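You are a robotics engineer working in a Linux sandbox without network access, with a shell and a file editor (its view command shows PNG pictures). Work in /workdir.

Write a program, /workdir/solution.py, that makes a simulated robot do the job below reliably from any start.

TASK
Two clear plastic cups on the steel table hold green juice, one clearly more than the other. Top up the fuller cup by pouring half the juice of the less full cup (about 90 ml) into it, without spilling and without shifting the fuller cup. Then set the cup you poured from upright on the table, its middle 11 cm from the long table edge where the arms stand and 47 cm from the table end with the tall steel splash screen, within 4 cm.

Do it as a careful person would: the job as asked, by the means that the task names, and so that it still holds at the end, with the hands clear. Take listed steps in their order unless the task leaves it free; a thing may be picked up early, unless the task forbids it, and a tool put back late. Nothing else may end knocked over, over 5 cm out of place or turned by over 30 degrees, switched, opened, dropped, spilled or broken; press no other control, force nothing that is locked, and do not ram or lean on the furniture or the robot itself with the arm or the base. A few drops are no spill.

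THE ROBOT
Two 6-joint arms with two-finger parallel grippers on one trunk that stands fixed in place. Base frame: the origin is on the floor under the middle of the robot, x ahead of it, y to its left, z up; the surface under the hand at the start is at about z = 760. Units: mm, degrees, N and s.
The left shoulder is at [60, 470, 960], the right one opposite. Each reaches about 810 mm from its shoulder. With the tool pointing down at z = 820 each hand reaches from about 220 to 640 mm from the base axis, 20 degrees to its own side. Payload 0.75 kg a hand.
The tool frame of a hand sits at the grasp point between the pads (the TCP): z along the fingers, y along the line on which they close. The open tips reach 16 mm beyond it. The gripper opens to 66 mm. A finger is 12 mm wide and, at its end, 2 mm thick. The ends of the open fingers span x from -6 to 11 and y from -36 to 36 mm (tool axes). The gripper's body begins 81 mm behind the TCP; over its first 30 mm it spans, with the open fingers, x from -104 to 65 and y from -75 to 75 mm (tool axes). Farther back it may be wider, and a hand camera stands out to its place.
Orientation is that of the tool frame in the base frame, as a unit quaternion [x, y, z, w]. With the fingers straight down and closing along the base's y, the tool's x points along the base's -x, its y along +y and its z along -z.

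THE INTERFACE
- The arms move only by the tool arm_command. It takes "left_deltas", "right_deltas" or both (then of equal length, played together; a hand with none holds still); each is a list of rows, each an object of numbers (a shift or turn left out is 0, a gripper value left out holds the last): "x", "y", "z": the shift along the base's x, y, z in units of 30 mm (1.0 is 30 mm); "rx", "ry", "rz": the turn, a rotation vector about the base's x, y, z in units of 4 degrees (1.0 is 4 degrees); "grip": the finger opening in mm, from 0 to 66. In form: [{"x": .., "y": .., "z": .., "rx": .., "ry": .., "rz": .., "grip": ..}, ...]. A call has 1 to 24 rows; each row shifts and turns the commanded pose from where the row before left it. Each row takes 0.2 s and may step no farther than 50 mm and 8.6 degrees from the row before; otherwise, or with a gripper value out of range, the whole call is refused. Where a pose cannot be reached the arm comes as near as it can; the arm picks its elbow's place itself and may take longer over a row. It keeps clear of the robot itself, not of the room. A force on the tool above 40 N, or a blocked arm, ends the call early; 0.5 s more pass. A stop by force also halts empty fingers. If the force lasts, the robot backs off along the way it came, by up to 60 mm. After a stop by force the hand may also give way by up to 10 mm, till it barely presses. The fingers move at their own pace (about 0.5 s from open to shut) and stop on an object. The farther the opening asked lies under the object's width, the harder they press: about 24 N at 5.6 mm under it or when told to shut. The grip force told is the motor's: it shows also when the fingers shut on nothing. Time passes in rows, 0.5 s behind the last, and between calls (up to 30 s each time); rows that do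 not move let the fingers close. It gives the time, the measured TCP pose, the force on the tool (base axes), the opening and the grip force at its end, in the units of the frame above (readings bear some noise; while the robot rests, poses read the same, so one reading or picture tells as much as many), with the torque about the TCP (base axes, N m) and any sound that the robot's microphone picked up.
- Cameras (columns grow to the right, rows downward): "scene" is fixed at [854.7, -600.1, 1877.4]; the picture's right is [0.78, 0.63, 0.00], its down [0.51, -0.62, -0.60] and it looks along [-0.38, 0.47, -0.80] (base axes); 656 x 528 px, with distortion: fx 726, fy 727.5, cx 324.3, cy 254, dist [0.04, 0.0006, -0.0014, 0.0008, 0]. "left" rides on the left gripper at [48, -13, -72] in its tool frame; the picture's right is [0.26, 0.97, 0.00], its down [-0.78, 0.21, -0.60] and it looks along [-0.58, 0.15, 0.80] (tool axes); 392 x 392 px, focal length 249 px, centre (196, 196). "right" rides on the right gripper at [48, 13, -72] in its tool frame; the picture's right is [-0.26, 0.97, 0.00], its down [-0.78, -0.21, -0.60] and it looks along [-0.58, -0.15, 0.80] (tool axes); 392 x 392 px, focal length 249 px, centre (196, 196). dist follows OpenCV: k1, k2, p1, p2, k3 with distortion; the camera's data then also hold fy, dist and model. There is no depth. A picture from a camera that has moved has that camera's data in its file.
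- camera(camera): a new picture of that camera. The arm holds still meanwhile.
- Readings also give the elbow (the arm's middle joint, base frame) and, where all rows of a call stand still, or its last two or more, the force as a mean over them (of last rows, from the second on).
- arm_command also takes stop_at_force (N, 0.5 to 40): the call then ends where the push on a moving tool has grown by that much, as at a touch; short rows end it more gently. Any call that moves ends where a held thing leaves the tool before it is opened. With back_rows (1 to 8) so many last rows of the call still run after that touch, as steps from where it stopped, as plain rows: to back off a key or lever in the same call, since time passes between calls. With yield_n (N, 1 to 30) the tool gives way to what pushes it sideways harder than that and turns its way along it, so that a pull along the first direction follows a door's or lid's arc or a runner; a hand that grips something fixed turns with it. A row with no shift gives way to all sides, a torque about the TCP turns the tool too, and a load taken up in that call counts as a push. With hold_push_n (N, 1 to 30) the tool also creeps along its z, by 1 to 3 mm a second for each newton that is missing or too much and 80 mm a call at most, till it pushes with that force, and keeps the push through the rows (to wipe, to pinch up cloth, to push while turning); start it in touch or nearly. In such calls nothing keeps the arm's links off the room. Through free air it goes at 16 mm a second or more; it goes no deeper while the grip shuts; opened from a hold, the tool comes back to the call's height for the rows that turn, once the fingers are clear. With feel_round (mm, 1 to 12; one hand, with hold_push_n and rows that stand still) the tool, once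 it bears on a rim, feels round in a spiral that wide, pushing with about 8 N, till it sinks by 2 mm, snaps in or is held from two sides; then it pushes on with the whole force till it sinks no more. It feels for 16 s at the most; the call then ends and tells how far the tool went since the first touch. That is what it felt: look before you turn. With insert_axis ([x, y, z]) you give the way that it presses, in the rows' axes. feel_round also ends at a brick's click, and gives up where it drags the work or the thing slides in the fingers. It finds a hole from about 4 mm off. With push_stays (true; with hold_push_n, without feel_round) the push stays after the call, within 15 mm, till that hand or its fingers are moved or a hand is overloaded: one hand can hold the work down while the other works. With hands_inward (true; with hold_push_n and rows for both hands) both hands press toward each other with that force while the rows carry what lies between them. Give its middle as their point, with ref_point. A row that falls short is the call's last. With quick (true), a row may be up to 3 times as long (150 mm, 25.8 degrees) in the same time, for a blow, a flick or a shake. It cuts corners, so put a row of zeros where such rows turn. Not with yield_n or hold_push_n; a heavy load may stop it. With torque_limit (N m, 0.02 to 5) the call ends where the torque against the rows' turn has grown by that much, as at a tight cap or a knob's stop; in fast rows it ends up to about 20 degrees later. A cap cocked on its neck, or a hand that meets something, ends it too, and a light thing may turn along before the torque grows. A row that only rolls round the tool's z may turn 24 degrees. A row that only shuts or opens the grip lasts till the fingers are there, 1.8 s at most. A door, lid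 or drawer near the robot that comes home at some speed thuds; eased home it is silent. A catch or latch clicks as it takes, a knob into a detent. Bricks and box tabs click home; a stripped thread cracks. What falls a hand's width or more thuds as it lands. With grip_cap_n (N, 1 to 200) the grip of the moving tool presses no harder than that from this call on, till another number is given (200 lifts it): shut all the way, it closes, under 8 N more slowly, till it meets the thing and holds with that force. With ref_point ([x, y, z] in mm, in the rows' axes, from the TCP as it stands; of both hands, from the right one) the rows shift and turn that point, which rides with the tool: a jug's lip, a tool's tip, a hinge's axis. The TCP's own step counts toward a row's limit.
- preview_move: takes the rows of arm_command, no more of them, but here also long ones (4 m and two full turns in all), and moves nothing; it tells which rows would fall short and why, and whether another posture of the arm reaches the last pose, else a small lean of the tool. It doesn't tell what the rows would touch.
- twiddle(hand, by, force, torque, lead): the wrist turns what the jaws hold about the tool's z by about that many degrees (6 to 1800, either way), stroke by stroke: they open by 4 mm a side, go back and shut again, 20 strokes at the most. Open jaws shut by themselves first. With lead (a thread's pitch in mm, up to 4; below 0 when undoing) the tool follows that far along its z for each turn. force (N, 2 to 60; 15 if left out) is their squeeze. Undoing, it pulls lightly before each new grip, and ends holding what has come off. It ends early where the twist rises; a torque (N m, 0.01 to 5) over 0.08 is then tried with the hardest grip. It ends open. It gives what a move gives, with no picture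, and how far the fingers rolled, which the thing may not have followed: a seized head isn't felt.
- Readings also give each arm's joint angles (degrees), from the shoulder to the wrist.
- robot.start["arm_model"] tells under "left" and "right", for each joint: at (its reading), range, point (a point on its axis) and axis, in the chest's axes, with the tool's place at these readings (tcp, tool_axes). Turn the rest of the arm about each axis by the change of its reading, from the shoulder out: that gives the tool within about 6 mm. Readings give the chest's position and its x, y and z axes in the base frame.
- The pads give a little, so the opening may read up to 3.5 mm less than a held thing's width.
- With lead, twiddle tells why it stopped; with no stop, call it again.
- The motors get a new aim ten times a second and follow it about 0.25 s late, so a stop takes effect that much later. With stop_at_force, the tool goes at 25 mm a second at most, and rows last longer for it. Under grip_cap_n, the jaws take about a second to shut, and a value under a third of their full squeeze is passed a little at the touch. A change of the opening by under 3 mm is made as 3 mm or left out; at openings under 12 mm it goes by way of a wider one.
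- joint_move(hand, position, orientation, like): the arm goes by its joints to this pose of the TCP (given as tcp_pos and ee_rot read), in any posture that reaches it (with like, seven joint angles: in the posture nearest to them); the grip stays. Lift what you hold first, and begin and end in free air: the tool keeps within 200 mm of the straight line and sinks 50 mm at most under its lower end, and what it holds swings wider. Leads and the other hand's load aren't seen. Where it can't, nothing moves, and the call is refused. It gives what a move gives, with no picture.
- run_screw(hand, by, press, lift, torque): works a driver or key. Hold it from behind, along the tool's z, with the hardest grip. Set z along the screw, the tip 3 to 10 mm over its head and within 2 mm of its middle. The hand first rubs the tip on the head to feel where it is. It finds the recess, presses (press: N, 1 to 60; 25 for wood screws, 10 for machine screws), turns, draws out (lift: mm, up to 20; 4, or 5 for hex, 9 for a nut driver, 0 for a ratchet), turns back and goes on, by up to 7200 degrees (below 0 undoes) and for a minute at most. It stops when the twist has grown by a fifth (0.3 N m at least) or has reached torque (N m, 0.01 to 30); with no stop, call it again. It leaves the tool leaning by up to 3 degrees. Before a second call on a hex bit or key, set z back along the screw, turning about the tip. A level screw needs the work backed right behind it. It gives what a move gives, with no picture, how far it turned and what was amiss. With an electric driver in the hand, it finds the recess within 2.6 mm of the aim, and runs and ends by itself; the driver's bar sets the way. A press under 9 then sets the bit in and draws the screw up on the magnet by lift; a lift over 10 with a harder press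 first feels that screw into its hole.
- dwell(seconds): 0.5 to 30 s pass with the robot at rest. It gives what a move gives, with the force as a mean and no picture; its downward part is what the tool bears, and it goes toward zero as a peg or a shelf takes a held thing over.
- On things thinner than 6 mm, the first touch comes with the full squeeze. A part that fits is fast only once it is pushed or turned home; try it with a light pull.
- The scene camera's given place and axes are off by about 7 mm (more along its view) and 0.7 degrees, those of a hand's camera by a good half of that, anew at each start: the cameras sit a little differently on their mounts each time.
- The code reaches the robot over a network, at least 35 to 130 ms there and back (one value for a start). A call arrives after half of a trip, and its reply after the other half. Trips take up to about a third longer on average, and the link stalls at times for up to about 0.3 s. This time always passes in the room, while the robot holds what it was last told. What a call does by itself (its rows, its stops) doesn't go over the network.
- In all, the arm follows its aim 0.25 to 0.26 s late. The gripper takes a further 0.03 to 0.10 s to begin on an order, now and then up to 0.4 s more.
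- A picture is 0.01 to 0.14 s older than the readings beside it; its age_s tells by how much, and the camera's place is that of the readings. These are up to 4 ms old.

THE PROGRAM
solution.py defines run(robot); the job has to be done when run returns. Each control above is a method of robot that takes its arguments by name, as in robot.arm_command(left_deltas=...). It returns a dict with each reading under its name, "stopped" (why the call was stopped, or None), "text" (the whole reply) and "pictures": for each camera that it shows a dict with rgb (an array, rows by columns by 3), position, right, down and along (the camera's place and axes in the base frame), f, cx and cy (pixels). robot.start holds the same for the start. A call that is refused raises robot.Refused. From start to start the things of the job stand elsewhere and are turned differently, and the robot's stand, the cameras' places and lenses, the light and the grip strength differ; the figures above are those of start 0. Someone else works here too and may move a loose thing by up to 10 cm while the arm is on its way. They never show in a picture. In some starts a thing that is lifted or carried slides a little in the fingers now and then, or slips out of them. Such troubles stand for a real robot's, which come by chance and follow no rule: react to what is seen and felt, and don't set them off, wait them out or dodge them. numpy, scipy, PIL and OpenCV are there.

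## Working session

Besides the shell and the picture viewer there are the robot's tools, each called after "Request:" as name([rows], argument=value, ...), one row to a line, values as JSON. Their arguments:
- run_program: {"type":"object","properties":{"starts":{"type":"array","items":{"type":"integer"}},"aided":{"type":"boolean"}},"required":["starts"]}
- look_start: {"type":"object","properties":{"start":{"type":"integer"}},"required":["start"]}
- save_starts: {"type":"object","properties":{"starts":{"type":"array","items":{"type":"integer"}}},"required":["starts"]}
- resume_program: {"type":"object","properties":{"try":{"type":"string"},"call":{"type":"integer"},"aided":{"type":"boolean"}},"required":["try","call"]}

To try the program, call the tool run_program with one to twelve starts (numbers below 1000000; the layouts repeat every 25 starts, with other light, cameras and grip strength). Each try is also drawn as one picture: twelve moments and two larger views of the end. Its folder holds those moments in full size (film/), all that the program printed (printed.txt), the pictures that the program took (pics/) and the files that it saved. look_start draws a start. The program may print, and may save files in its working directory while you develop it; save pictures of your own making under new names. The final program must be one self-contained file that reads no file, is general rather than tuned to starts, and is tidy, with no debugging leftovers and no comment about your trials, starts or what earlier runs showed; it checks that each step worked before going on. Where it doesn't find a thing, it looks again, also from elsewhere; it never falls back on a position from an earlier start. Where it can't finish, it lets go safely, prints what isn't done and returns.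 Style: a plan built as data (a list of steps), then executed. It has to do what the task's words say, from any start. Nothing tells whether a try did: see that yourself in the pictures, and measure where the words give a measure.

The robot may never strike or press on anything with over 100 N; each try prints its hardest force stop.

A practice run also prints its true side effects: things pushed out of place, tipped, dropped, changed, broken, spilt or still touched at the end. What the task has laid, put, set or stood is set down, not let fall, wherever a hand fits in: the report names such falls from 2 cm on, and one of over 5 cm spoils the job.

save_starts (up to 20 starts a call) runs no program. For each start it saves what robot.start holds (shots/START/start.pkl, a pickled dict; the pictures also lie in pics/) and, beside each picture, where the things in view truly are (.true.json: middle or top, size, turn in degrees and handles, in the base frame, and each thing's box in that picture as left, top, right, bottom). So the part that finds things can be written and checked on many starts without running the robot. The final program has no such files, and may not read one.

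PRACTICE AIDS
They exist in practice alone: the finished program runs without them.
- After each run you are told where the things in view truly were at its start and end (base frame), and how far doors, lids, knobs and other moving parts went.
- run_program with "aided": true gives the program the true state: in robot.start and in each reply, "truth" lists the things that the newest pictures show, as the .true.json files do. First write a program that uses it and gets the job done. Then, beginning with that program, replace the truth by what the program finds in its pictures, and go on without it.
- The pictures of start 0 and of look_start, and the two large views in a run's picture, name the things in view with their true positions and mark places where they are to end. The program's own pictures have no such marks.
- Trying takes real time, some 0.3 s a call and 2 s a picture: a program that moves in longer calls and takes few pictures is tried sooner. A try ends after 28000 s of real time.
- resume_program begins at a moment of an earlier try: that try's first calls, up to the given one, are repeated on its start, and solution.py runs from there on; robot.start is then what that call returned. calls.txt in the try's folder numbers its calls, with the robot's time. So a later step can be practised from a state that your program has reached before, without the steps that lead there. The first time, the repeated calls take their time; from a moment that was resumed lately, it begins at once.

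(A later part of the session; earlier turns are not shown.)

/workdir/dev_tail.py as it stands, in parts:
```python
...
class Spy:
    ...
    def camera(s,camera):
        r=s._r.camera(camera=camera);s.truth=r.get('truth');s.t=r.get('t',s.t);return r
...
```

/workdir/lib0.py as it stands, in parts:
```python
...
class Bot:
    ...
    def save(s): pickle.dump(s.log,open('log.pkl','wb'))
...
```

View /workdir/pics/m.png

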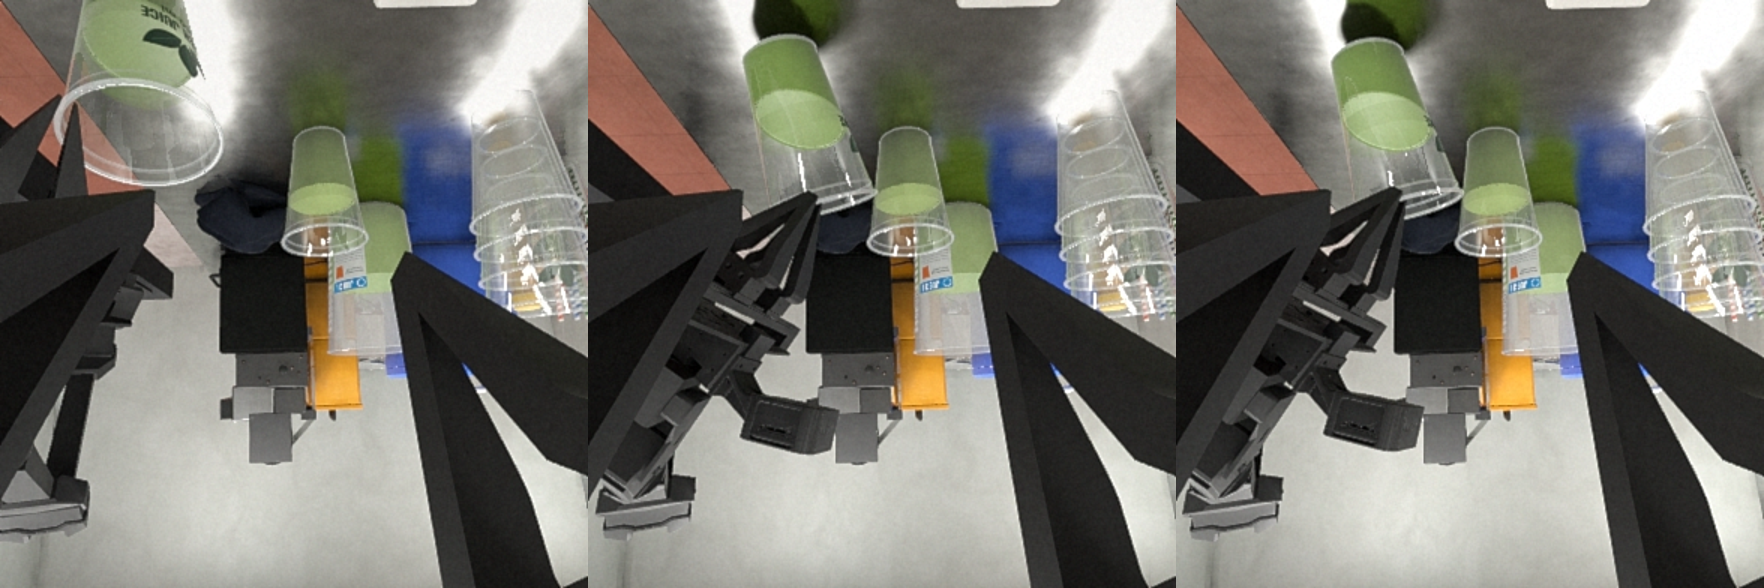

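Request:
resume_program(try="runs/017_start1018", call=29, aided=true)

```text
start 1018: the program ran to its end; ended at 81 s after 1 calls; force stops 0; side effects: cup is still touched; picture: runs/020_start1018/film.png
truly, at the start (base frame, mm): plastic cup middle [353.0, 48.0, 823.0], turned 113.0 degrees; plastic cup middle [493.0, -133.0, 823.0], turned 68.0 degrees; steel table top [560.0, 0.0, 760.0], turned -90.0 degrees; right juicer latch middle [489.0, 183.0, 890.0], turned to 0.0 degrees (shut 0.0, open 28.0); juicer lid middle [512.0, 267.0, 947.0], turned -90.0 degrees; pulp box middle [406.0, 267.0, 805.0], turned -90.0 degrees; pulp lump middle [405.0, 271.0, 792.0], turned 99.0 degrees; juicer strainer middle [540.0, 261.0, 889.0], turned -90.0 degrees; left juicer latch middle [489.0, 351.0, 890.0], turned to 0.0 degrees (shut 0.0, open 28.0); juicer middle [534.0, 267.0, 835.0], turned -90.0 degrees; wiping cloth middle [382.0, -298.0, 777.0], its own corners [[401.0, -363.0, 761.0], [460.0, -290.0, 763.0], [374.0, -202.0, 761.0], [334.0, -320.0, 761.0]], 23% lying open
truly, at the end (base frame, mm): plastic cup middle [360.0, 51.0, 826.0], turned 122.0 degrees; plastic cup middle [493.0, -133.0, 823.0], turned 68.0 degrees; steel table top [560.0, 0.0, 760.0], turned -90.0 degrees; right juicer latch middle [489.0, 183.0, 890.0], turned to 0.0 degrees (shut 0.0, open 28.0); juicer lid middle [512.0, 267.0, 947.0], turned -90.0 degrees; juicer strainer middle [540.0, 261.0, 889.0], turned -90.0 degrees; pulp lump middle [408.0, 251.0, 795.0], turned 160.0 degrees; pulp lump middle [409.0, 250.0, 779.0], turned -39.0 degrees; left juicer latch middle [489.0, 351.0, 890.0], turned to 0.0 degrees (shut 0.0, open 28.0); juicer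 middle [534.0, 267.0, 835.0], turned -90.0 degrees; pulp lump middle [405.0, 271.0, 792.0], turned 99.0 degrees; pulp box middle [406.0, 267.0, 805.0], turned -90.0 degrees; pulp lump middle [408.0, 279.0, 780.0], turned -89.0 degrees; juicer speed dial middle [633.0, 323.0, 830.0], turned to 0.0 degrees (shut 0.0, open 90.0); plastic cup middle [541.0, 404.0, 823.0], turned 110.0 degrees; plastic cup middle [693.0, 267.0, 823.0], turned 90.0 degrees
truly, parts that move: right juicer latch turns from 0 (shut) to 28 (open) degrees: 0 at the start, 0 to 0 on the way, 0 at the end; left juicer latch turns from 0 (shut) to 28 (open) degrees: 0 at the start, 0 to 0 on the way, 0 at the end; juicer speed dial turns from 0 (shut) to 90 (open) degrees: 0 at the start, 0 to 0 on the way, 0 at the end; film roll turns from 0 (shut) to 360 (open) degrees: -0 at the start, -0 to -0 on the way, -0 at the end
[80.7, [334.2, 82.0, 898.0], [-3.0, -6.2, 4.0], [70.5, 35.9, 0.0, 78.8, -41.8, 34.2, 50.0], 6.0, 23.8]
[([360.0, 51.0, 826.0], 6), ([493.0, -133.0, 823.0], 0)]
```

Request:
resume_program(try="runs/017_start1018", call=30, aided=true)

```text
start 1018: the program ran to its end; ended at 85 s after 1 calls; force stops 0; side effects: cup is still touched; picture: runs/021_start1018/film.png
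truly, at the start (base frame, mm): plastic cup middle [353.0, 48.0, 823.0], turned 113.0 degrees; plastic cup middle [493.0, -133.0, 823.0], turned 68.0 degrees; steel table top [560.0, 0.0, 760.0], turned -90.0 degrees; right juicer latch middle [489.0, 183.0, 890.0], turned to 0.0 degrees (shut 0.0, open 28.0); juicer lid middle [512.0, 267.0, 947.0], turned -90.0 degrees; pulp box middle [406.0, 267.0, 805.0], turned -90.0 degrees; pulp lump middle [405.0, 271.0, 792.0], turned 99.0 degrees; juicer strainer middle [540.0, 261.0, 889.0], turned -90.0 degrees; left juicer latch middle [489.0, 351.0, 890.0], turned to 0.0 degrees (shut 0.0, open 28.0); juicer middle [534.0, 267.0, 835.0], turned -90.0 degrees; wiping cloth middle [382.0, -298.0, 777.0], its own corners [[401.0, -363.0, 761.0], [460.0, -290.0, 763.0], [374.0, -202.0, 761.0], [334.0, -320.0, 761.0]], 23% lying open
truly, at the end (base frame, mm): plastic cup middle [395.0, -13.0, 829.0], turned 85.0 degrees; plastic cup middle [493.0, -133.0, 823.0], turned 68.0 degrees; steel table top [560.0, 0.0, 760.0], turned -90.0 degrees; right juicer latch middle [489.0, 183.0, 890.0], turned to 0.0 degrees (shut 0.0, open 28.0); juicer lid middle [512.0, 267.0, 947.0], turned -90.0 degrees; juicer strainer middle [540.0, 261.0, 889.0], turned -90.0 degrees; left juicer latch middle [489.0, 351.0, 890.0], turned to 0.0 degrees (shut 0.0, open 28.0); juicer middle [534.0, 267.0, 835.0], turned -90.0 degrees; pulp box middle [406.0, 267.0, 805.0], turned -90.0 degrees; juicer speed dial middle [633.0, 323.0, 830.0], turned to 0.0 degrees (shut 0.0, open 90.0); plastic cup middle [685.0, -86.0, 914.0], turned 75.0 degrees; plastic cup middle [685.0, -86.0, 884.0], turned 75.0 degrees; plastic cup middle [685.0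, -86.0, 853.0], turned 75.0 degrees; plastic cup middle [685.0, -86.0, 823.0], turned 75.0 degrees; plastic cup middle [541.0, 404.0, 823.0], turned 110.0 degrees; plastic cup middle [693.0, 267.0, 823.0], turned 90.0 degrees
truly, parts that move: right juicer latch turns from 0 (shut) to 28 (open) degrees: 0 at the start, 0 to 0 on the way, 0 at the end; left juicer latch turns from 0 (shut) to 28 (open) degrees: 0 at the start, 0 to 0 on the way, 0 at the end; juicer speed dial turns from 0 (shut) to 90 (open) degrees: 0 at the start, 0 to 0 on the way, 0 at the end
[84.8, [402.1, 4.8, 912.1], [-9.2, -13.5, 8.6], [65.1, 37.2, 0.0, 71.5, -40.9, 57.2, 68.2], 6.5, 23.8]
[([395.0, -13.0, 829.0], 26), ([493.0, -133.0, 823.0], 0)]
```

```bash
cd /workdir; cat src/*.py > solution.py
```

```text
(no output)
```

```bash
cd /workdir; cat > peek.py <<'E'
import pickle
def run(robot):
    s=robot.start
    r=robot.camera(camera='right');print([s.get(k) for k in ('t','right_tcp_pos','right_contact_force','right_finger_gap')],[(t['centre'],t.get('tilt')) for t in (r.get('truth') or []) if t['name']=='plastic cup'][:1])
    pickle.dump(dict(r),open('peek.pkl','wb'))
E
cp peek.py solution.py; cat src/b_view.py src/c_fit.py src/d_find.py
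```

```text
class View:
    """A picture with its camera."""

    def __init__(self, picture):
        self.rgb = np.asarray(picture["rgb"], np.float32)
        self.origin = np.array(picture["position"], float)
        axes = np.stack([picture["right"], picture["down"], picture["along"]], 1)
        self.axes = Rotation.from_matrix(axes).as_matrix()
        self.focal = np.array([picture["f"], picture.get("fy", picture["f"])])
        self.centre = np.array([picture["cx"], picture["cy"]]) - 0.5
        self.dist = np.array(picture.get("dist", np.zeros(5)), float)
        red, green, blue = np.moveaxis(self.rgb, 2, 0)
        self.white = 0.6 * blue + 0.4 * red
        self.light = green
        self.green = green - 0.5 * (red + blue)

    @cached_property
    def cues(self):
        """Three images from 0 to 1: thin bright lines, edges of juice, and juice."""
        def smooth(image, sigma):
            return cv2.GaussianBlur(image, (0, 0), sigma)

        def slope(image):
            image = smooth(image, 0.8)
            return np.hypot(cv2.Sobel(image, -1, 1, 0), cv2.Sobel(image, -1, 0, 1)) / 8

        bright = cv2.morphologyEx(smooth(self.white, 0.6), cv2.MORPH_TOPHAT, np.ones((7, 7), np.uint8))
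        juice = np.clip((smooth(self.green, 1.0) - 12) / 10, 0, 1) * (self.light > self.rgb[..., 0])
        edges = np.maximum(slope(self.green), 0.8 * slope(self.light)) * cv2.dilate(juice, np.ones((3, 3), np.uint8))
        return smooth(np.clip((bright - 4) / 25, 0, 1), 1.0), smooth(np.clip((edges - 1.5) / 5, 0, 1), 1.0), juice

    def project(self, points):
        local = (points - self.origin) @ self.axes
        depth = np.maximum(local[..., 2], 1.0)
        x, y = local[..., 0] / depth, local[..., 1] / depth
        k1, k2, p1, p2, k3 = self.dist
        r2 = np.minimum(x * x + y * y, 2.0)
        gain = 1 + r2 * (k1 + r2 * (k2 + r2 * k3))
        bent = np.stack([x * gain + 2 * p1 * x * y + p2 * (r2 + 2 * x * x),
                         y * gain + 2 * p2 * x * y + p1 * (r2 + 2 * y * y)], -1)
        return bent * self.focal + self.centre

    def scale(self, points):
        """Pixels per millimetre at these points."""
        return self.focal[0] / np.maximum((points - self.origin) @ self.axes[:, 2], 1.0)

    def aside(self, a, b):
        """How far two points are apart across the line of sight."""
        return np.linalg.norm(np.cross(a - b, unit(b - self.origin)))

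    def inside(self, pixels, margin=2):
        height, width = self.rgb.shape[:2]
        return np.all((pixels >= margin) & (pixels <= [width - 1 - margin, height - 1 - margin]), -1)

    @staticmethod
    def sample(image, pixels):
        flat = pixels.reshape(-1, pixels.shape[-2], 2).astype(np.float32)
        parts = [cv2.remap(image, part[..., 0], part[..., 1], cv2.INTER_LINEAR, borderMode=cv2.BORDER_REPLICATE)
                 for part in np.array_split(flat, 1 + len(flat) // 30000)]
        return np.concatenate(parts).reshape(pixels.shape[:-1])


class Cup:
    """A cup's foot, its axis, and the height on the axis at which the juice stands."""

    def __init__(self, foot, axis=UP, level=60.0):
        self.foot, self.axis, self.level = np.array(foot, float), unit(np.array(axis, float)), float(level)
        self.axes = aligning(UP, self.axis)

    def points(self, radius, angle, height):
        local = np.stack(np.broadcast_arrays(radius * np.cos(angle), radius * np.sin(angle), height), -1)
        return self.foot + local @ self.axes.T

    @property
    def mouth(self):
        return self.foot + CUP_H * self.axis

    def shore(self, angle, up):
        """Height of the juice's edge on the wall, where its surface is square to up."""
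        n = up @ self.axes
        side = n[0] * np.cos(angle) + n[1] * np.sin(angle)
        return (n[2] * self.level - JUICE_R * side) / np.maximum(n[2] + TAPER * side, 0.02)

    def facing(self, eye):
        """Middle and half width of the angles at which the wall's outside faces the eye."""
        x, y, z = (eye - self.foot) @ self.axes
        return np.arctan2(y, x), np.arccos(np.clip((WALL_R + TAPER * z) / max(np.hypot(x, y), 1e-6), -1, 1))


RIM, WALL, FOOT, SHORE_NEAR, SHORE_FAR = range(5)


def outline_samples(cup, view, up):
    """Kind, angle and height of points on the lines that the cup shows in this view."""
    middle, half = cup.facing(view.origin)
    ring = np.linspace(-np.pi, np.pi, 72, endpoint=False)
    samples = [(RIM, middle + a, RIM_Z) for a in ring]
    if half > 0.5:
        samples += [(WALL, middle + side * half, z) for side in (-1, 1) for z in np.linspace(12, 104, 14)]
        samples += [(FOOT, middle + a, 1.0) for a in ring[::2] if abs(a) < half - 0.1]
    for a in ring:
        z = cup.shore(middle + a, up)
        if 5 < z < CUP_H - 8 and abs(abs(a) - half) > 0.12:
            samples.append((SHORE_NEAR if abs(a) < half else SHORE_FAR, middle + a, z))
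    kind, angle, height = np.array(samples).T
    return kind.astype(int), angle, height


def outline_points(cup, up, kind, angle, height):
    wet = kind >= SHORE_NEAR
    height = np.where(wet, cup.shore(angle, up), height)
    radius = np.where(kind == RIM, RIM_R, np.where(wet, JUICE_R, WALL_R) + TAPER * height)
    return cup.points(radius, angle, height)


def line_strengths(view, cup, up, samples, reach, step=0.25):
    """How much the picture looks like each line, at offsets across it. Also the pixels and normals."""
    kind, angle, height = samples
    points = outline_points(cup, up, *samples)
    pixels = view.project(points)
    ahead = outline_points(cup, up, kind, angle + 0.01 * (kind != WALL), height + 0.5 * (kind == WALL))
    along = unit(view.project(ahead) - pixels + 1e-9)
    normal = along[:, ::-1] * [1, -1]
    inward = view.project(cup.points(0.0, 0.0, cup.level)) - pixels
    normal *= np.where(np.sum(normal * inward, 1) < 0, -1, 1)[:, None]
    offsets = np.arange(-reach, reach + 0.01, step)
    across = pixels[:, None] + offsets[:, None] * normal[:, None]

    def beside(image, gap):
        at = across + (np.reshape(gap, (-1, 1)) * normal)[:, None]
        return sum(view.sample(image, at + k * along[:, None]) for k in (-1.0, 0.0, 1.0)) / 3

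    half_bead = np.where(kind == RIM, 0.5 * BEAD * view.scale(points), 0.3)
    gap = half_bead + 1.3
    crest = (beside(view.white, 0.5 * half_bead) + beside(view.white, -0.5 * half_bead)) / 2
    a, b = beside(view.white, gap), beside(view.white, -gap)
    ridge = crest - (a + b) / 2 - 0.3 * np.abs(a - b)
    inner, outer = beside(view.light, 1.2), beside(view.light, -1.2)
    green_in, green_out = beside(view.green, 1.2), beside(view.green, -1.2)
    on_juice = np.clip((green_in - 10) / 10, 0, 1)
    near = (inner - outer) * on_juice * np.clip((green_out - 6) / 8, 0, 1) * (outer > 0.55 * inner)
    far = (green_in - green_out + 0.4 * np.maximum(inner - outer, 0)) * on_juice
    strength = np.where((kind < SHORE_NEAR)[:, None], ridge, np.where((kind == SHORE_NEAR)[:, None], near, far))
    return np.maximum(strength, 0) * view.inside(across, 3), offsets, pixels, normal


def fit_cup(view, guess, up=None, loose=(30.0, 6.0, 30.0), reaches=(5, 4, 3, 2, 2, 1.5)):
    """Pull a cup's outline onto the picture. With no up, the juice lies square to the cup's axis.

    loose tells how far off the guess may be in place, lean and level.
    The result carries support (for each kind of line, the share that was found), apart (the share of its
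    surroundings that shows no juice) and doubt (the scatter of place, lean and level).
    """
    spread = np.repeat(loose, (3, 2, 1))

    def varied(x):
        axis = guess.axes @ np.array([np.radians(x[3]), np.radians(x[4]), 1.0])
        return Cup(guess.foot + x[:3] + 90 * (guess.axis - unit(axis)), axis, guess.level + x[5])

    def plumb(cup):
        return cup.axis if up is None else up

    x = np.zeros(6)
    for reach in reaches:
        cup = varied(x)
        samples = outline_samples(cup, view, plumb(cup))
        strength, offsets, pixels, normal = line_strengths(view, cup, plumb(cup), samples, reach + 1)
        peak = (strength >= np.roll(strength, 1, 1)) & (strength >= np.roll(strength, -1, 1))
        peak[:, [0, -1]] = False
        best = np.argmax(peak * np.sqrt(strength) * np.exp(-0.5 * (offsets / reach) ** 2), 1)
        rows = np.arange(len(best))
        found = strength[rows, best] * peak[rows, best]
        target = pixels + offsets[best][:, None] * normal
        weight = np.sqrt(np.clip((found - 2) / 12, 0, 1))
        scatter = max(0.35, reach / 5)

        def misfit(x):
            cup = varied(x)
            return np.sum((view.project(outline_points(cup, plumb(cup), *samples)) - target) * normal, 1)

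        error = misfit(x)
        slopes = np.stack([(misfit(x + 0.05 * e) - error) / 0.05 for e in np.eye(6)], 1)
        step = np.zeros(6)
        for softness in (4, 2, 1, 1, 1, 1):
            w = (weight / scatter) ** 2 / (1 + ((error + slopes @ step) / (1.5 * softness * scatter)) ** 2) ** 2
            normal_matrix = slopes.T @ (w[:, None] * slopes) + np.diag(spread ** -2.0)
            step = -np.linalg.solve(normal_matrix, slopes.T @ (w * error) + x / spread ** 2)
        x = x + step
    cup = varied(x)
    hit = (found > 4) & (np.abs(misfit(x)) < 0.8)
    kinds = samples[0] == np.arange(5)[:, None]
    shown = np.maximum((kinds & view.inside(pixels, 5)).sum(1), 0.65 * kinds.sum(1))
    cup.support = np.minimum((kinds & hit).sum(1) / np.maximum(shown, 8), 1)
    middle, half = cup.facing(view.origin)
    side, height = grid([-1, 1], np.linspace(20, 120, 8)).T
    beside = view.project(cup.points(WALL_R + 9 + TAPER * height, middle + side * max(half, 1.2), height))
    cup.apart = 1 - view.sample(view.cues[2], beside[None]).mean()
    cup.doubt = np.sqrt(np.diag(np.linalg.inv(normal_matrix)))
    return cup


def juice_height(view, cup, up):
    """The level at which the juice's edge fits the picture best."""
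    levels = np.arange(10.0, 114.0, 1.5)
    middle, half = cup.facing(view.origin)
    level, side = grid(levels, np.linspace(-np.pi, np.pi, 30, endpoint=False)).T
    stack = Cup(cup.foot, cup.axis)
    stack.level = level
    height = stack.shore(middle + side, up)
    kind = np.where(np.abs(side) < half, SHORE_NEAR, SHORE_FAR)
    strength = line_strengths(view, stack, up, (kind, middle + side, height), 0.5, 0.5)[0].max(1)
    strength = np.minimum(strength, 40) * (height > 3) * (height < CUP_H - 6)
    return levels[np.argmax(strength.reshape(len(levels), -1).sum(1))]


def likeness(view, guess, shifts, levels, up):
    """For each shift of the guess: how much the picture shows a rim over juice, and at which level."""
    ring = np.linspace(0, 2 * np.pi, 32, endpoint=False)

    def mean_on(image, points):
        pixels = view.project(points + shifts[:, None])
        return (view.sample(image, pixels) * view.inside(pixels)).mean(1)

    ridges, juice_edges, juice = view.cues
    scores = []
    for level in levels:
        height = np.clip(Cup(guess.foot, guess.axis, level).shore(ring, up), 0, CUP_H)
        shore = guess.points(JUICE_R + TAPER * height, ring, height)
        surface = 0.7 * shore[::4] + 0.3 * shore.mean(0)
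        scores.append(mean_on(juice, surface) * (0.2 + mean_on(juice_edges, shore)))
    scores = np.array(scores)
    rim = mean_on(ridges, guess.points(RIM_R, ring, RIM_Z))
    return scores.max(0) * (0.2 + rim), np.asarray(levels)[scores.argmax(0)]


def quality(cup):
    """About 1 for a cup with juice seen whole, under 0.4 for anything else."""
    rim, wall, foot, near, far = cup.support
    return (0.4 * rim + 0.05 * wall + 0.15 * foot + 0.15 * near + 0.25 * far) * min(1.0, 0.3 + cup.apart)


def with_best_level(view, cup, up, loose):
    level = juice_height(view, cup, cup.axis if up is None else up)
    if abs(level - cup.level) < 2.5:
        return cup
    return fit_cup(view, Cup(cup.foot, cup.axis, level), up, loose, (3, 2, 2, 1.5))


def with_best_distance(view, cup, loose):
    """Fit a standing cup again from nearer, farther and higher, as lines may be mistaken, and keep the best."""
    for _ in range(3 if quality(cup) < 0.9 else 0):
        sight = cup.mouth - 20 * cup.axis - view.origin
        starts = [Cup(cup.foot + share * sight + lift * cup.axis, cup.axis, cup.level - lift)
                  for share, lift in ((-0.14, 0), (-0.07, 0), (0.06, 0), (-0.03, 7))]
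        others = [fit_cup(view, start, None, loose, (7, 5, 4, 3, 2, 2, 1.5)) for start in starts]
        best = max((with_best_level(view, other, None, loose) for other in others), key=quality)
        if quality(best) < quality(cup) + 0.02:
            break
        cup = best
    return cup


def search_cups(view, guess, shifts, levels, tries, up=None, loose=(12.0, 4.0, 30.0)):
    """Cups with juice at the guess moved by any of the shifts, the best first."""
    plumb = guess.axis if up is None else up
    wet = guess.points(12.0, np.arange(4) * np.pi / 2, 0.6 * np.min(levels))
    pixels = view.project(wet + shifts[:, None])
    shifts = shifts[(view.sample(view.cues[2], pixels).max(1) > 0.3) | (len(levels) < 4)]
    if len(shifts) == 0:
        return []
    scores, best_levels = likeness(view, guess, shifts, levels, plumb)
    places = view.project(guess.mouth + shifts)
    cups = []
    for _ in range(tries):
        k = np.argmax(scores)
        if scores[k] <= 0.03:
            break
        start = Cup(guess.foot + shifts[k], guess.axis, best_levels[k])
        scores[np.linalg.norm(places - places[k], axis=1) < 9 * view.scale(start.mouth)] = 0
        cup = fit_cup(view, start, up, loose)
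        if quality(cup) > 0.25 and len(levels) > 1:
            cup = with_best_level(view, cup, up, loose)
        cups.append(cup)
    return distinct(view, cups)


def distinct(view, cups):
    """The cups, the best first, without those that explain the same part of the picture as a better one."""
    kept = []
    for cup in sorted(cups, key=quality, reverse=True):
        if all(np.linalg.norm(cup.mouth - other.mouth) > 70 and view.aside(cup.mouth, other.mouth) > 25
               for other in kept):
            kept.append(cup)
    return kept


def grid(*axes):
    return np.stack(np.meshgrid(*axes, indexing="ij"), -1).reshape(-1, len(axes))


def standing_cups(view, middle, span, tries):
    """Cups with juice that stand on the table within span of middle."""
    step = 2.0 / view.scale(np.array([*middle[:2], TABLE_Z + 90])).clip(0.45, 1.0)
    shifts = grid(np.arange(-span[0], span[0], step), np.arange(-span[1], span[1], step), [0.0])
    cups = search_cups(view, Cup([*middle[:2], TABLE_Z]), shifts, np.arange(24.0, 112.0, 5.0), tries)
    cups = distinct(view, [with_best_distance(view, cup, (12.0, 4.0, 30.0)) for cup in cups[:4] if quality(cup) > 0.28])
    return [cup for cup in cups if quality(cup) > 0.4 and abs(cup.foot[2] - TABLE_Z) < 45 and cup.level < 108]


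def same_cup(view, guess, loose):
    """A standing cup, fitted from where it is thought to be. Juice seen beside it does not count against it."""
    starts = [(guess, (9, 6, 4, 3, 2, 2, 1.5)),
              (Cup(guess.foot, guess.axis, juice_height(view, guess, guess.axis)), (3, 2, 2, 1.5))]
    cups = [with_best_level(view, fit_cup(view, start, None, loose, reaches), None, loose) for start, reaches in starts]
    for cup in cups:
        cup.apart = 1.0
    return max(cups, key=quality)
```

Request:
resume_program(try="runs/017_start1018", call=23, aided=true)

```text
start 1018: the program ran to its end; ended at 70 s after 1 calls; force stops 0; side effects: cup is still touched; picture: runs/022_start1018/film.png
truly, at the start (base frame, mm): plastic cup middle [353.0, 48.0, 823.0], turned 113.0 degrees; plastic cup middle [493.0, -133.0, 823.0], turned 68.0 degrees; steel table top [560.0, 0.0, 760.0], turned -90.0 degrees; right juicer latch middle [489.0, 183.0, 890.0], turned to 0.0 degrees (shut 0.0, open 28.0); juicer lid middle [512.0, 267.0, 947.0], turned -90.0 degrees; pulp box middle [406.0, 267.0, 805.0], turned -90.0 degrees; pulp lump middle [405.0, 271.0, 792.0], turned 99.0 degrees; juicer strainer middle [540.0, 261.0, 889.0], turned -90.0 degrees; left juicer latch middle [489.0, 351.0, 890.0], turned to 0.0 degrees (shut 0.0, open 28.0); juicer middle [534.0, 267.0, 835.0], turned -90.0 degrees; wiping cloth middle [382.0, -298.0, 777.0], its own corners [[401.0, -363.0, 761.0], [460.0, -290.0, 763.0], [374.0, -202.0, 761.0], [334.0, -320.0, 761.0]], 23% lying open
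truly, at the end (base frame, mm): plastic cup middle [351.0, 48.0, 824.0], turned 107.0 degrees; plastic cup middle [493.0, -133.0, 823.0], turned 68.0 degrees; steel table top [560.0, 0.0, 760.0], turned -90.0 degrees; right juicer latch middle [489.0, 183.0, 890.0], turned to 0.0 degrees (shut 0.0, open 28.0); pulp lump middle [408.0, 251.0, 795.0], turned 160.0 degrees; pulp lump middle [409.0, 250.0, 779.0], turned -39.0 degrees; pulp lump middle [405.0, 271.0, 792.0], turned 99.0 degrees; pulp box middle [406.0, 267.0, 805.0], turned -90.0 degrees; pulp lump middle [408.0, 279.0, 780.0], turned -89.0 degrees; juicer lid middle [512.0, 267.0, 947.0], turned -90.0 degrees; juicer middle [534.0, 267.0, 835.0], turned -90.0 degrees; juicer strainer middle [540.0, 261.0, 889.0], turned -90.0 degrees; left juicer latch middle [489.0, 351.0, 890.0], turned to 0.0 degrees (shut 0.0, open 28.0); juicer cord middle [682.0, 169.0, 775.0]; yellow power lead middle [445.0, 530.0, 1003.0]; plastic cup middle [541.0, 404.0, 823.0], turned 110.0 degrees
truly, parts that move: right juicer latch turns from 0 (shut) to 28 (open) degrees: 0 at the start, 0 to 0 on the way, 0 at the end; left juicer latch turns from 0 (shut) to 28 (open) degrees: 0 at the start, 0 to 0 on the way, 0 at the end; juicer speed dial turns from 0 (shut) to 90 (open) degrees: 0 at the start, 0 to 0 on the way, 0 at the end; film roll turns from 0 (shut) to 360 (open) degrees: -0 at the start, -0 to -0 on the way, -0 at the end
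[70.0, [332.8, 80.5, 868.3], [0.8, 9.5, 12.2], 10.3] [([351.0, 48.0, 824.0], 3)]
```

Request:
resume_program(try="runs/017_start1018", call=26, aided=true)

```text
start 1018: the program ran to its end; ended at 73 s after 1 calls; force stops 0; side effects: cup is still touched; cup does not stay where it was left; picture: runs/023_start1018/film.png
truly, at the start (base frame, mm): plastic cup middle [353.0, 48.0, 823.0], turned 113.0 degrees; plastic cup middle [493.0, -133.0, 823.0], turned 68.0 degrees; steel table top [560.0, 0.0, 760.0], turned -90.0 degrees; right juicer latch middle [489.0, 183.0, 890.0], turned to 0.0 degrees (shut 0.0, open 28.0); juicer lid middle [512.0, 267.0, 947.0], turned -90.0 degrees; pulp box middle [406.0, 267.0, 805.0], turned -90.0 degrees; pulp lump middle [405.0, 271.0, 792.0], turned 99.0 degrees; juicer strainer middle [540.0, 261.0, 889.0], turned -90.0 degrees; left juicer latch middle [489.0, 351.0, 890.0], turned to 0.0 degrees (shut 0.0, open 28.0); juicer middle [534.0, 267.0, 835.0], turned -90.0 degrees; wiping cloth middle [382.0, -298.0, 777.0], its own corners [[401.0, -363.0, 761.0], [460.0, -290.0, 763.0], [374.0, -202.0, 761.0], [334.0, -320.0, 761.0]], 23% lying open
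truly, at the end (base frame, mm): plastic cup middle [355.0, 56.0, 832.0], turned 119.0 degrees; plastic cup middle [493.0, -133.0, 823.0], turned 68.0 degrees; steel table top [560.0, 0.0, 760.0], turned -90.0 degrees; right juicer latch middle [489.0, 183.0, 890.0], turned to 0.0 degrees (shut 0.0, open 28.0); pulp lump middle [408.0, 251.0, 795.0], turned 160.0 degrees; pulp lump middle [409.0, 250.0, 779.0], turned -39.0 degrees; pulp lump middle [405.0, 271.0, 792.0], turned 99.0 degrees; pulp box middle [406.0, 267.0, 805.0], turned -90.0 degrees; pulp lump middle [408.0, 279.0, 780.0], turned -89.0 degrees; juicer lid middle [512.0, 267.0, 947.0], turned -90.0 degrees; tool drawer middle [438.0, 100.0, 647.0], slid to 0.0 (shut 0.0, open 340.0); juicer strainer middle [540.0, 261.0, 889.0], turned -90.0 degrees; juicer middle [534.0, 267.0, 835.0], turned -90.0 degrees; left juicer latch middle [489.0, 351.0, 890.0], turned to 0.0 degrees (shut 0.0, open 28.0); yellow power lead middle [445.0, 530.0, 1003.0]; juicer cord middle [682.0, 169.0, 775.0]
truly, parts that move: right juicer latch turns from 0 (shut) to 28 (open) degrees: 0 at the start, 0 to 0 on the way, 0 at the end; left juicer latch turns from 0 (shut) to 28 (open) degrees: 0 at the start, 0 to 0 on the way, 0 at the end; tool drawer slides from 0 (shut) to 340 (open) mm: 0 at the start, 0 to 0 on the way, 0 at the end
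[73.1, [334.6, 81.6, 896.8], [-2.5, -0.9, 3.3], 5.8] [([355.0, 56.0, 832.0], 8)]
```

```bash
cd /workdir; cat src/*.py > solution.py; ls runs/02[23]*/pics | tail -20
```

```text
runs/022_start1018/pics:
033_right.json
033_right.png

runs/023_start1018/pics:
037_right.json
037_right.png
```

```bash
cd /workdir; python - <<'E'
from PIL import Image
fs=['runs/017_start1018/pics/026_right.png','runs/022_start1018/pics/033_right.png','runs/023_start1018/pics/037_right.png']
ims=[Image.open(f).convert('RGB').resize((588,588)) for f in fs]
m=Image.new('RGB',(588*3,588))
for i,im in enumerate(ims): m.paste(im,(588*i,0))
m.save('pics/m.png')
E
```

```text
(no output)
```

View /workdir/pics/m.png

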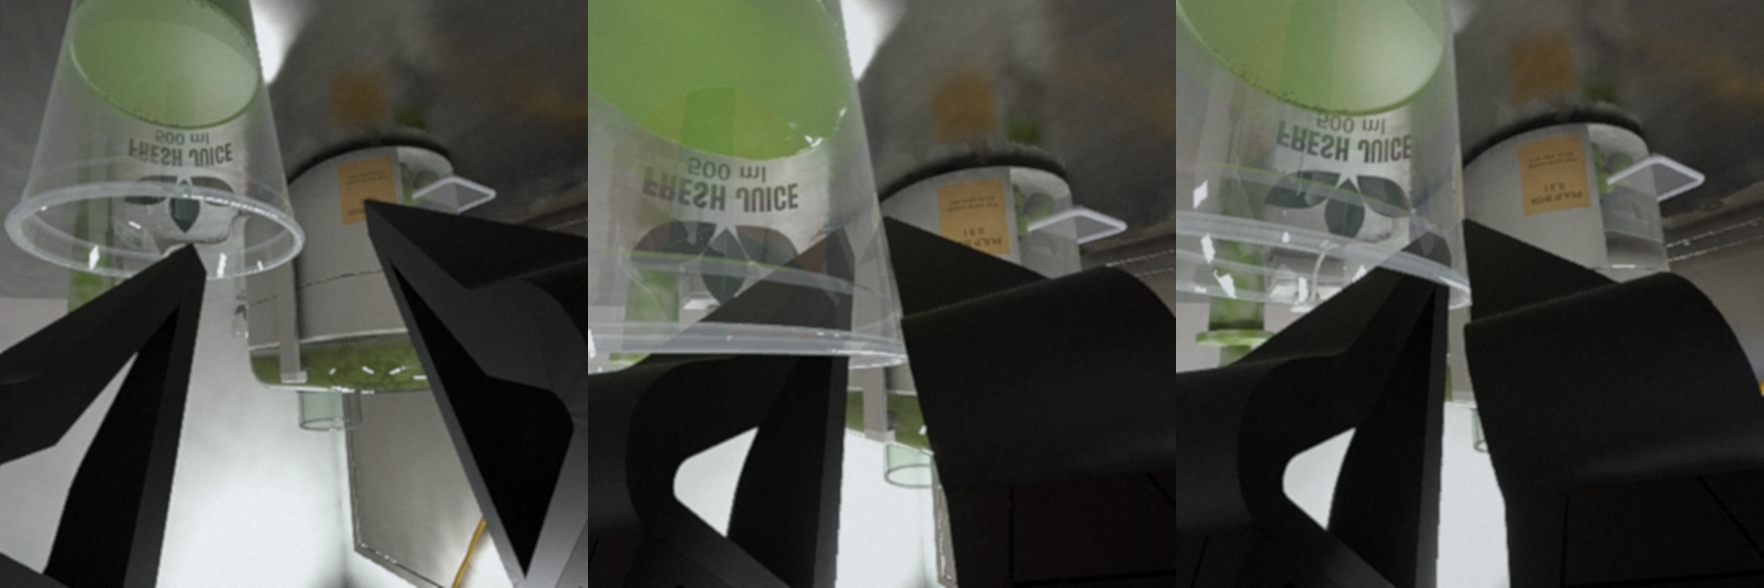

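```bash
cd /workdir; cp -r src src_v14; cat ed.py; cat fault_tail.py; cat evs.sh sm.py
```

```text
def sub(f,a,b):
    s=open('src/'+f).read();assert s.count(a)==1,(f,s.count(a),a);open('src/'+f,'w').write(s.replace(a,b))
def cut(f,a,b,new):
    s=open('src/'+f).read();i=s.index(a);j=s.index(b,i+1) if b else len(s);open('src/'+f,'w').write(s[:i]+new+s[j:])

# ---- fault injection, chosen by the source cup's true x (practice only)
_FAULT={}
def _once(name):
    if _FAULT.get('kind')==name and not _FAULT.get('done'):
        _FAULT['done']=True;ev('INJECT',name);return True
def _pre(cls,name,before):
    f=getattr(cls,name)
    def g(self,*a,**k):
        before(self,*a,**k);return f(self,*a,**k)
    setattr(cls,name,g)
def _shift(known,d):
    d=np.array(d,float);known.place=known.place+d;s=known.seen;old=s
    import copy
    s=copy.copy(s);s.offset=s.offset+np.r_[d,0]@s.shot.axes;s.label=next(Sighting.labels);known.seen=s
def _a(j,*a,**k):
    if j.poured>30 and j.tilt>50 and _once('midpour'):
        j.receiver.lost=True;raise Failed('injected: not seen')
_pre(Job,'see_receiver',_a)
_reach=PLAN[3].action
def _b(j):
    if _once('source'): _shift(j.source,(60,-50) if j.source.place[0]<400 else (-70,45))
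    if _once('receiver'): _shift(j.receiver,(-45,-70))
    _reach(j)
PLAN[3]=PLAN[3]._replace(action=_b)
_grasp=PLAN[4].action
def _c(j):
    if _once('late source'): _shift(j.source,(-25,25))
    _grasp(j)
PLAN[4]=PLAN[4]._replace(action=_c)
def _d(j,*a,**k):
    if _once('giveup'):
        _FAULT['done']=False;raise Failed('injected: give up')
_pre(Job,'lead_in',_d)
def _e(j,*a,**k):
    if _once('misplace'): j.rest_place=j.rest_place+[25,-30]
_pre(Job,'set_down',_e)
_run2=run
def run(robot):
    x=int(round(min((t for t in robot.start['truth'] if t['name']=='plastic cup' and t['centre'][2]<830 and t['centre'][1]<330),key=lambda t:-t['centre'][1])['centre'][0]))
    _FAULT['kind']=min(KINDS.items(),key=lambda kv:abs(kv[0]-x))[1];print('fault',_FAULT['kind'])
    _run2(robot)
#!/bin/bash
d=$(ls -d runs/*_start$1 | tail -1); sed 's/\.0\b//g; s/  */ /g; s/((/(/g; s/))/)/g; s/\. / /g; s/\.\([],]\)/\1/g' $d/ev.txt | cut -c1-${2:-150}
import sys,glob,re,pickle,numpy as np
from util import layout
for d in sorted(glob.glob(f'runs/{sys.argv[1]}_start*')):
    s=int(d.split('start')[1]);a,b,T=layout(s%25);E=open(d+'/ev.txt').read();L=pickle.load(open(d+'/log.pkl','rb'))
    c=re.search(r'confirm the table.*\n(?:.*\n)*? ok cpu.*\(\[ ?([\d.]+) *, +([\d.]+) *\]\)\)',E)
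    ce=np.array([float(c[1]),float(c[2])])-T-[-310,540] if c else None
    H=[]
    for l in L:
        if l['held'] is not None and l['truth']:
            f,ax=l['held'];m=f+62.5*ax[:,2];t=min(l['truth'],key=lambda t:np.linalg.norm(np.array(t[0])-m))
            H.append((np.linalg.norm(np.array(t[0])-m),abs(t[1]-np.degrees(np.arccos(min(1,ax[2,2]))))))
    q=[float(x) for x in re.findall(r'scan \w+ \[\(.*?q([\d.]+)',E.split('STEP pour')[-1].split('STEP bring')[0])]
    pre=re.findall(r'near.*\[ ?([\d.]+) ',E)
    print(s,'corner',ce.round() if c else None,'hold err',np.max(H,0).round() if H else '', 'minq',min(q,default=0),'near',pre[1::2],'shots',len(L),re.findall('fmax.*',E),re.findall(r'STEP reach.*\n(?:.*\n)*? ok cpu\S+ (.*)',E)[-1:])
```

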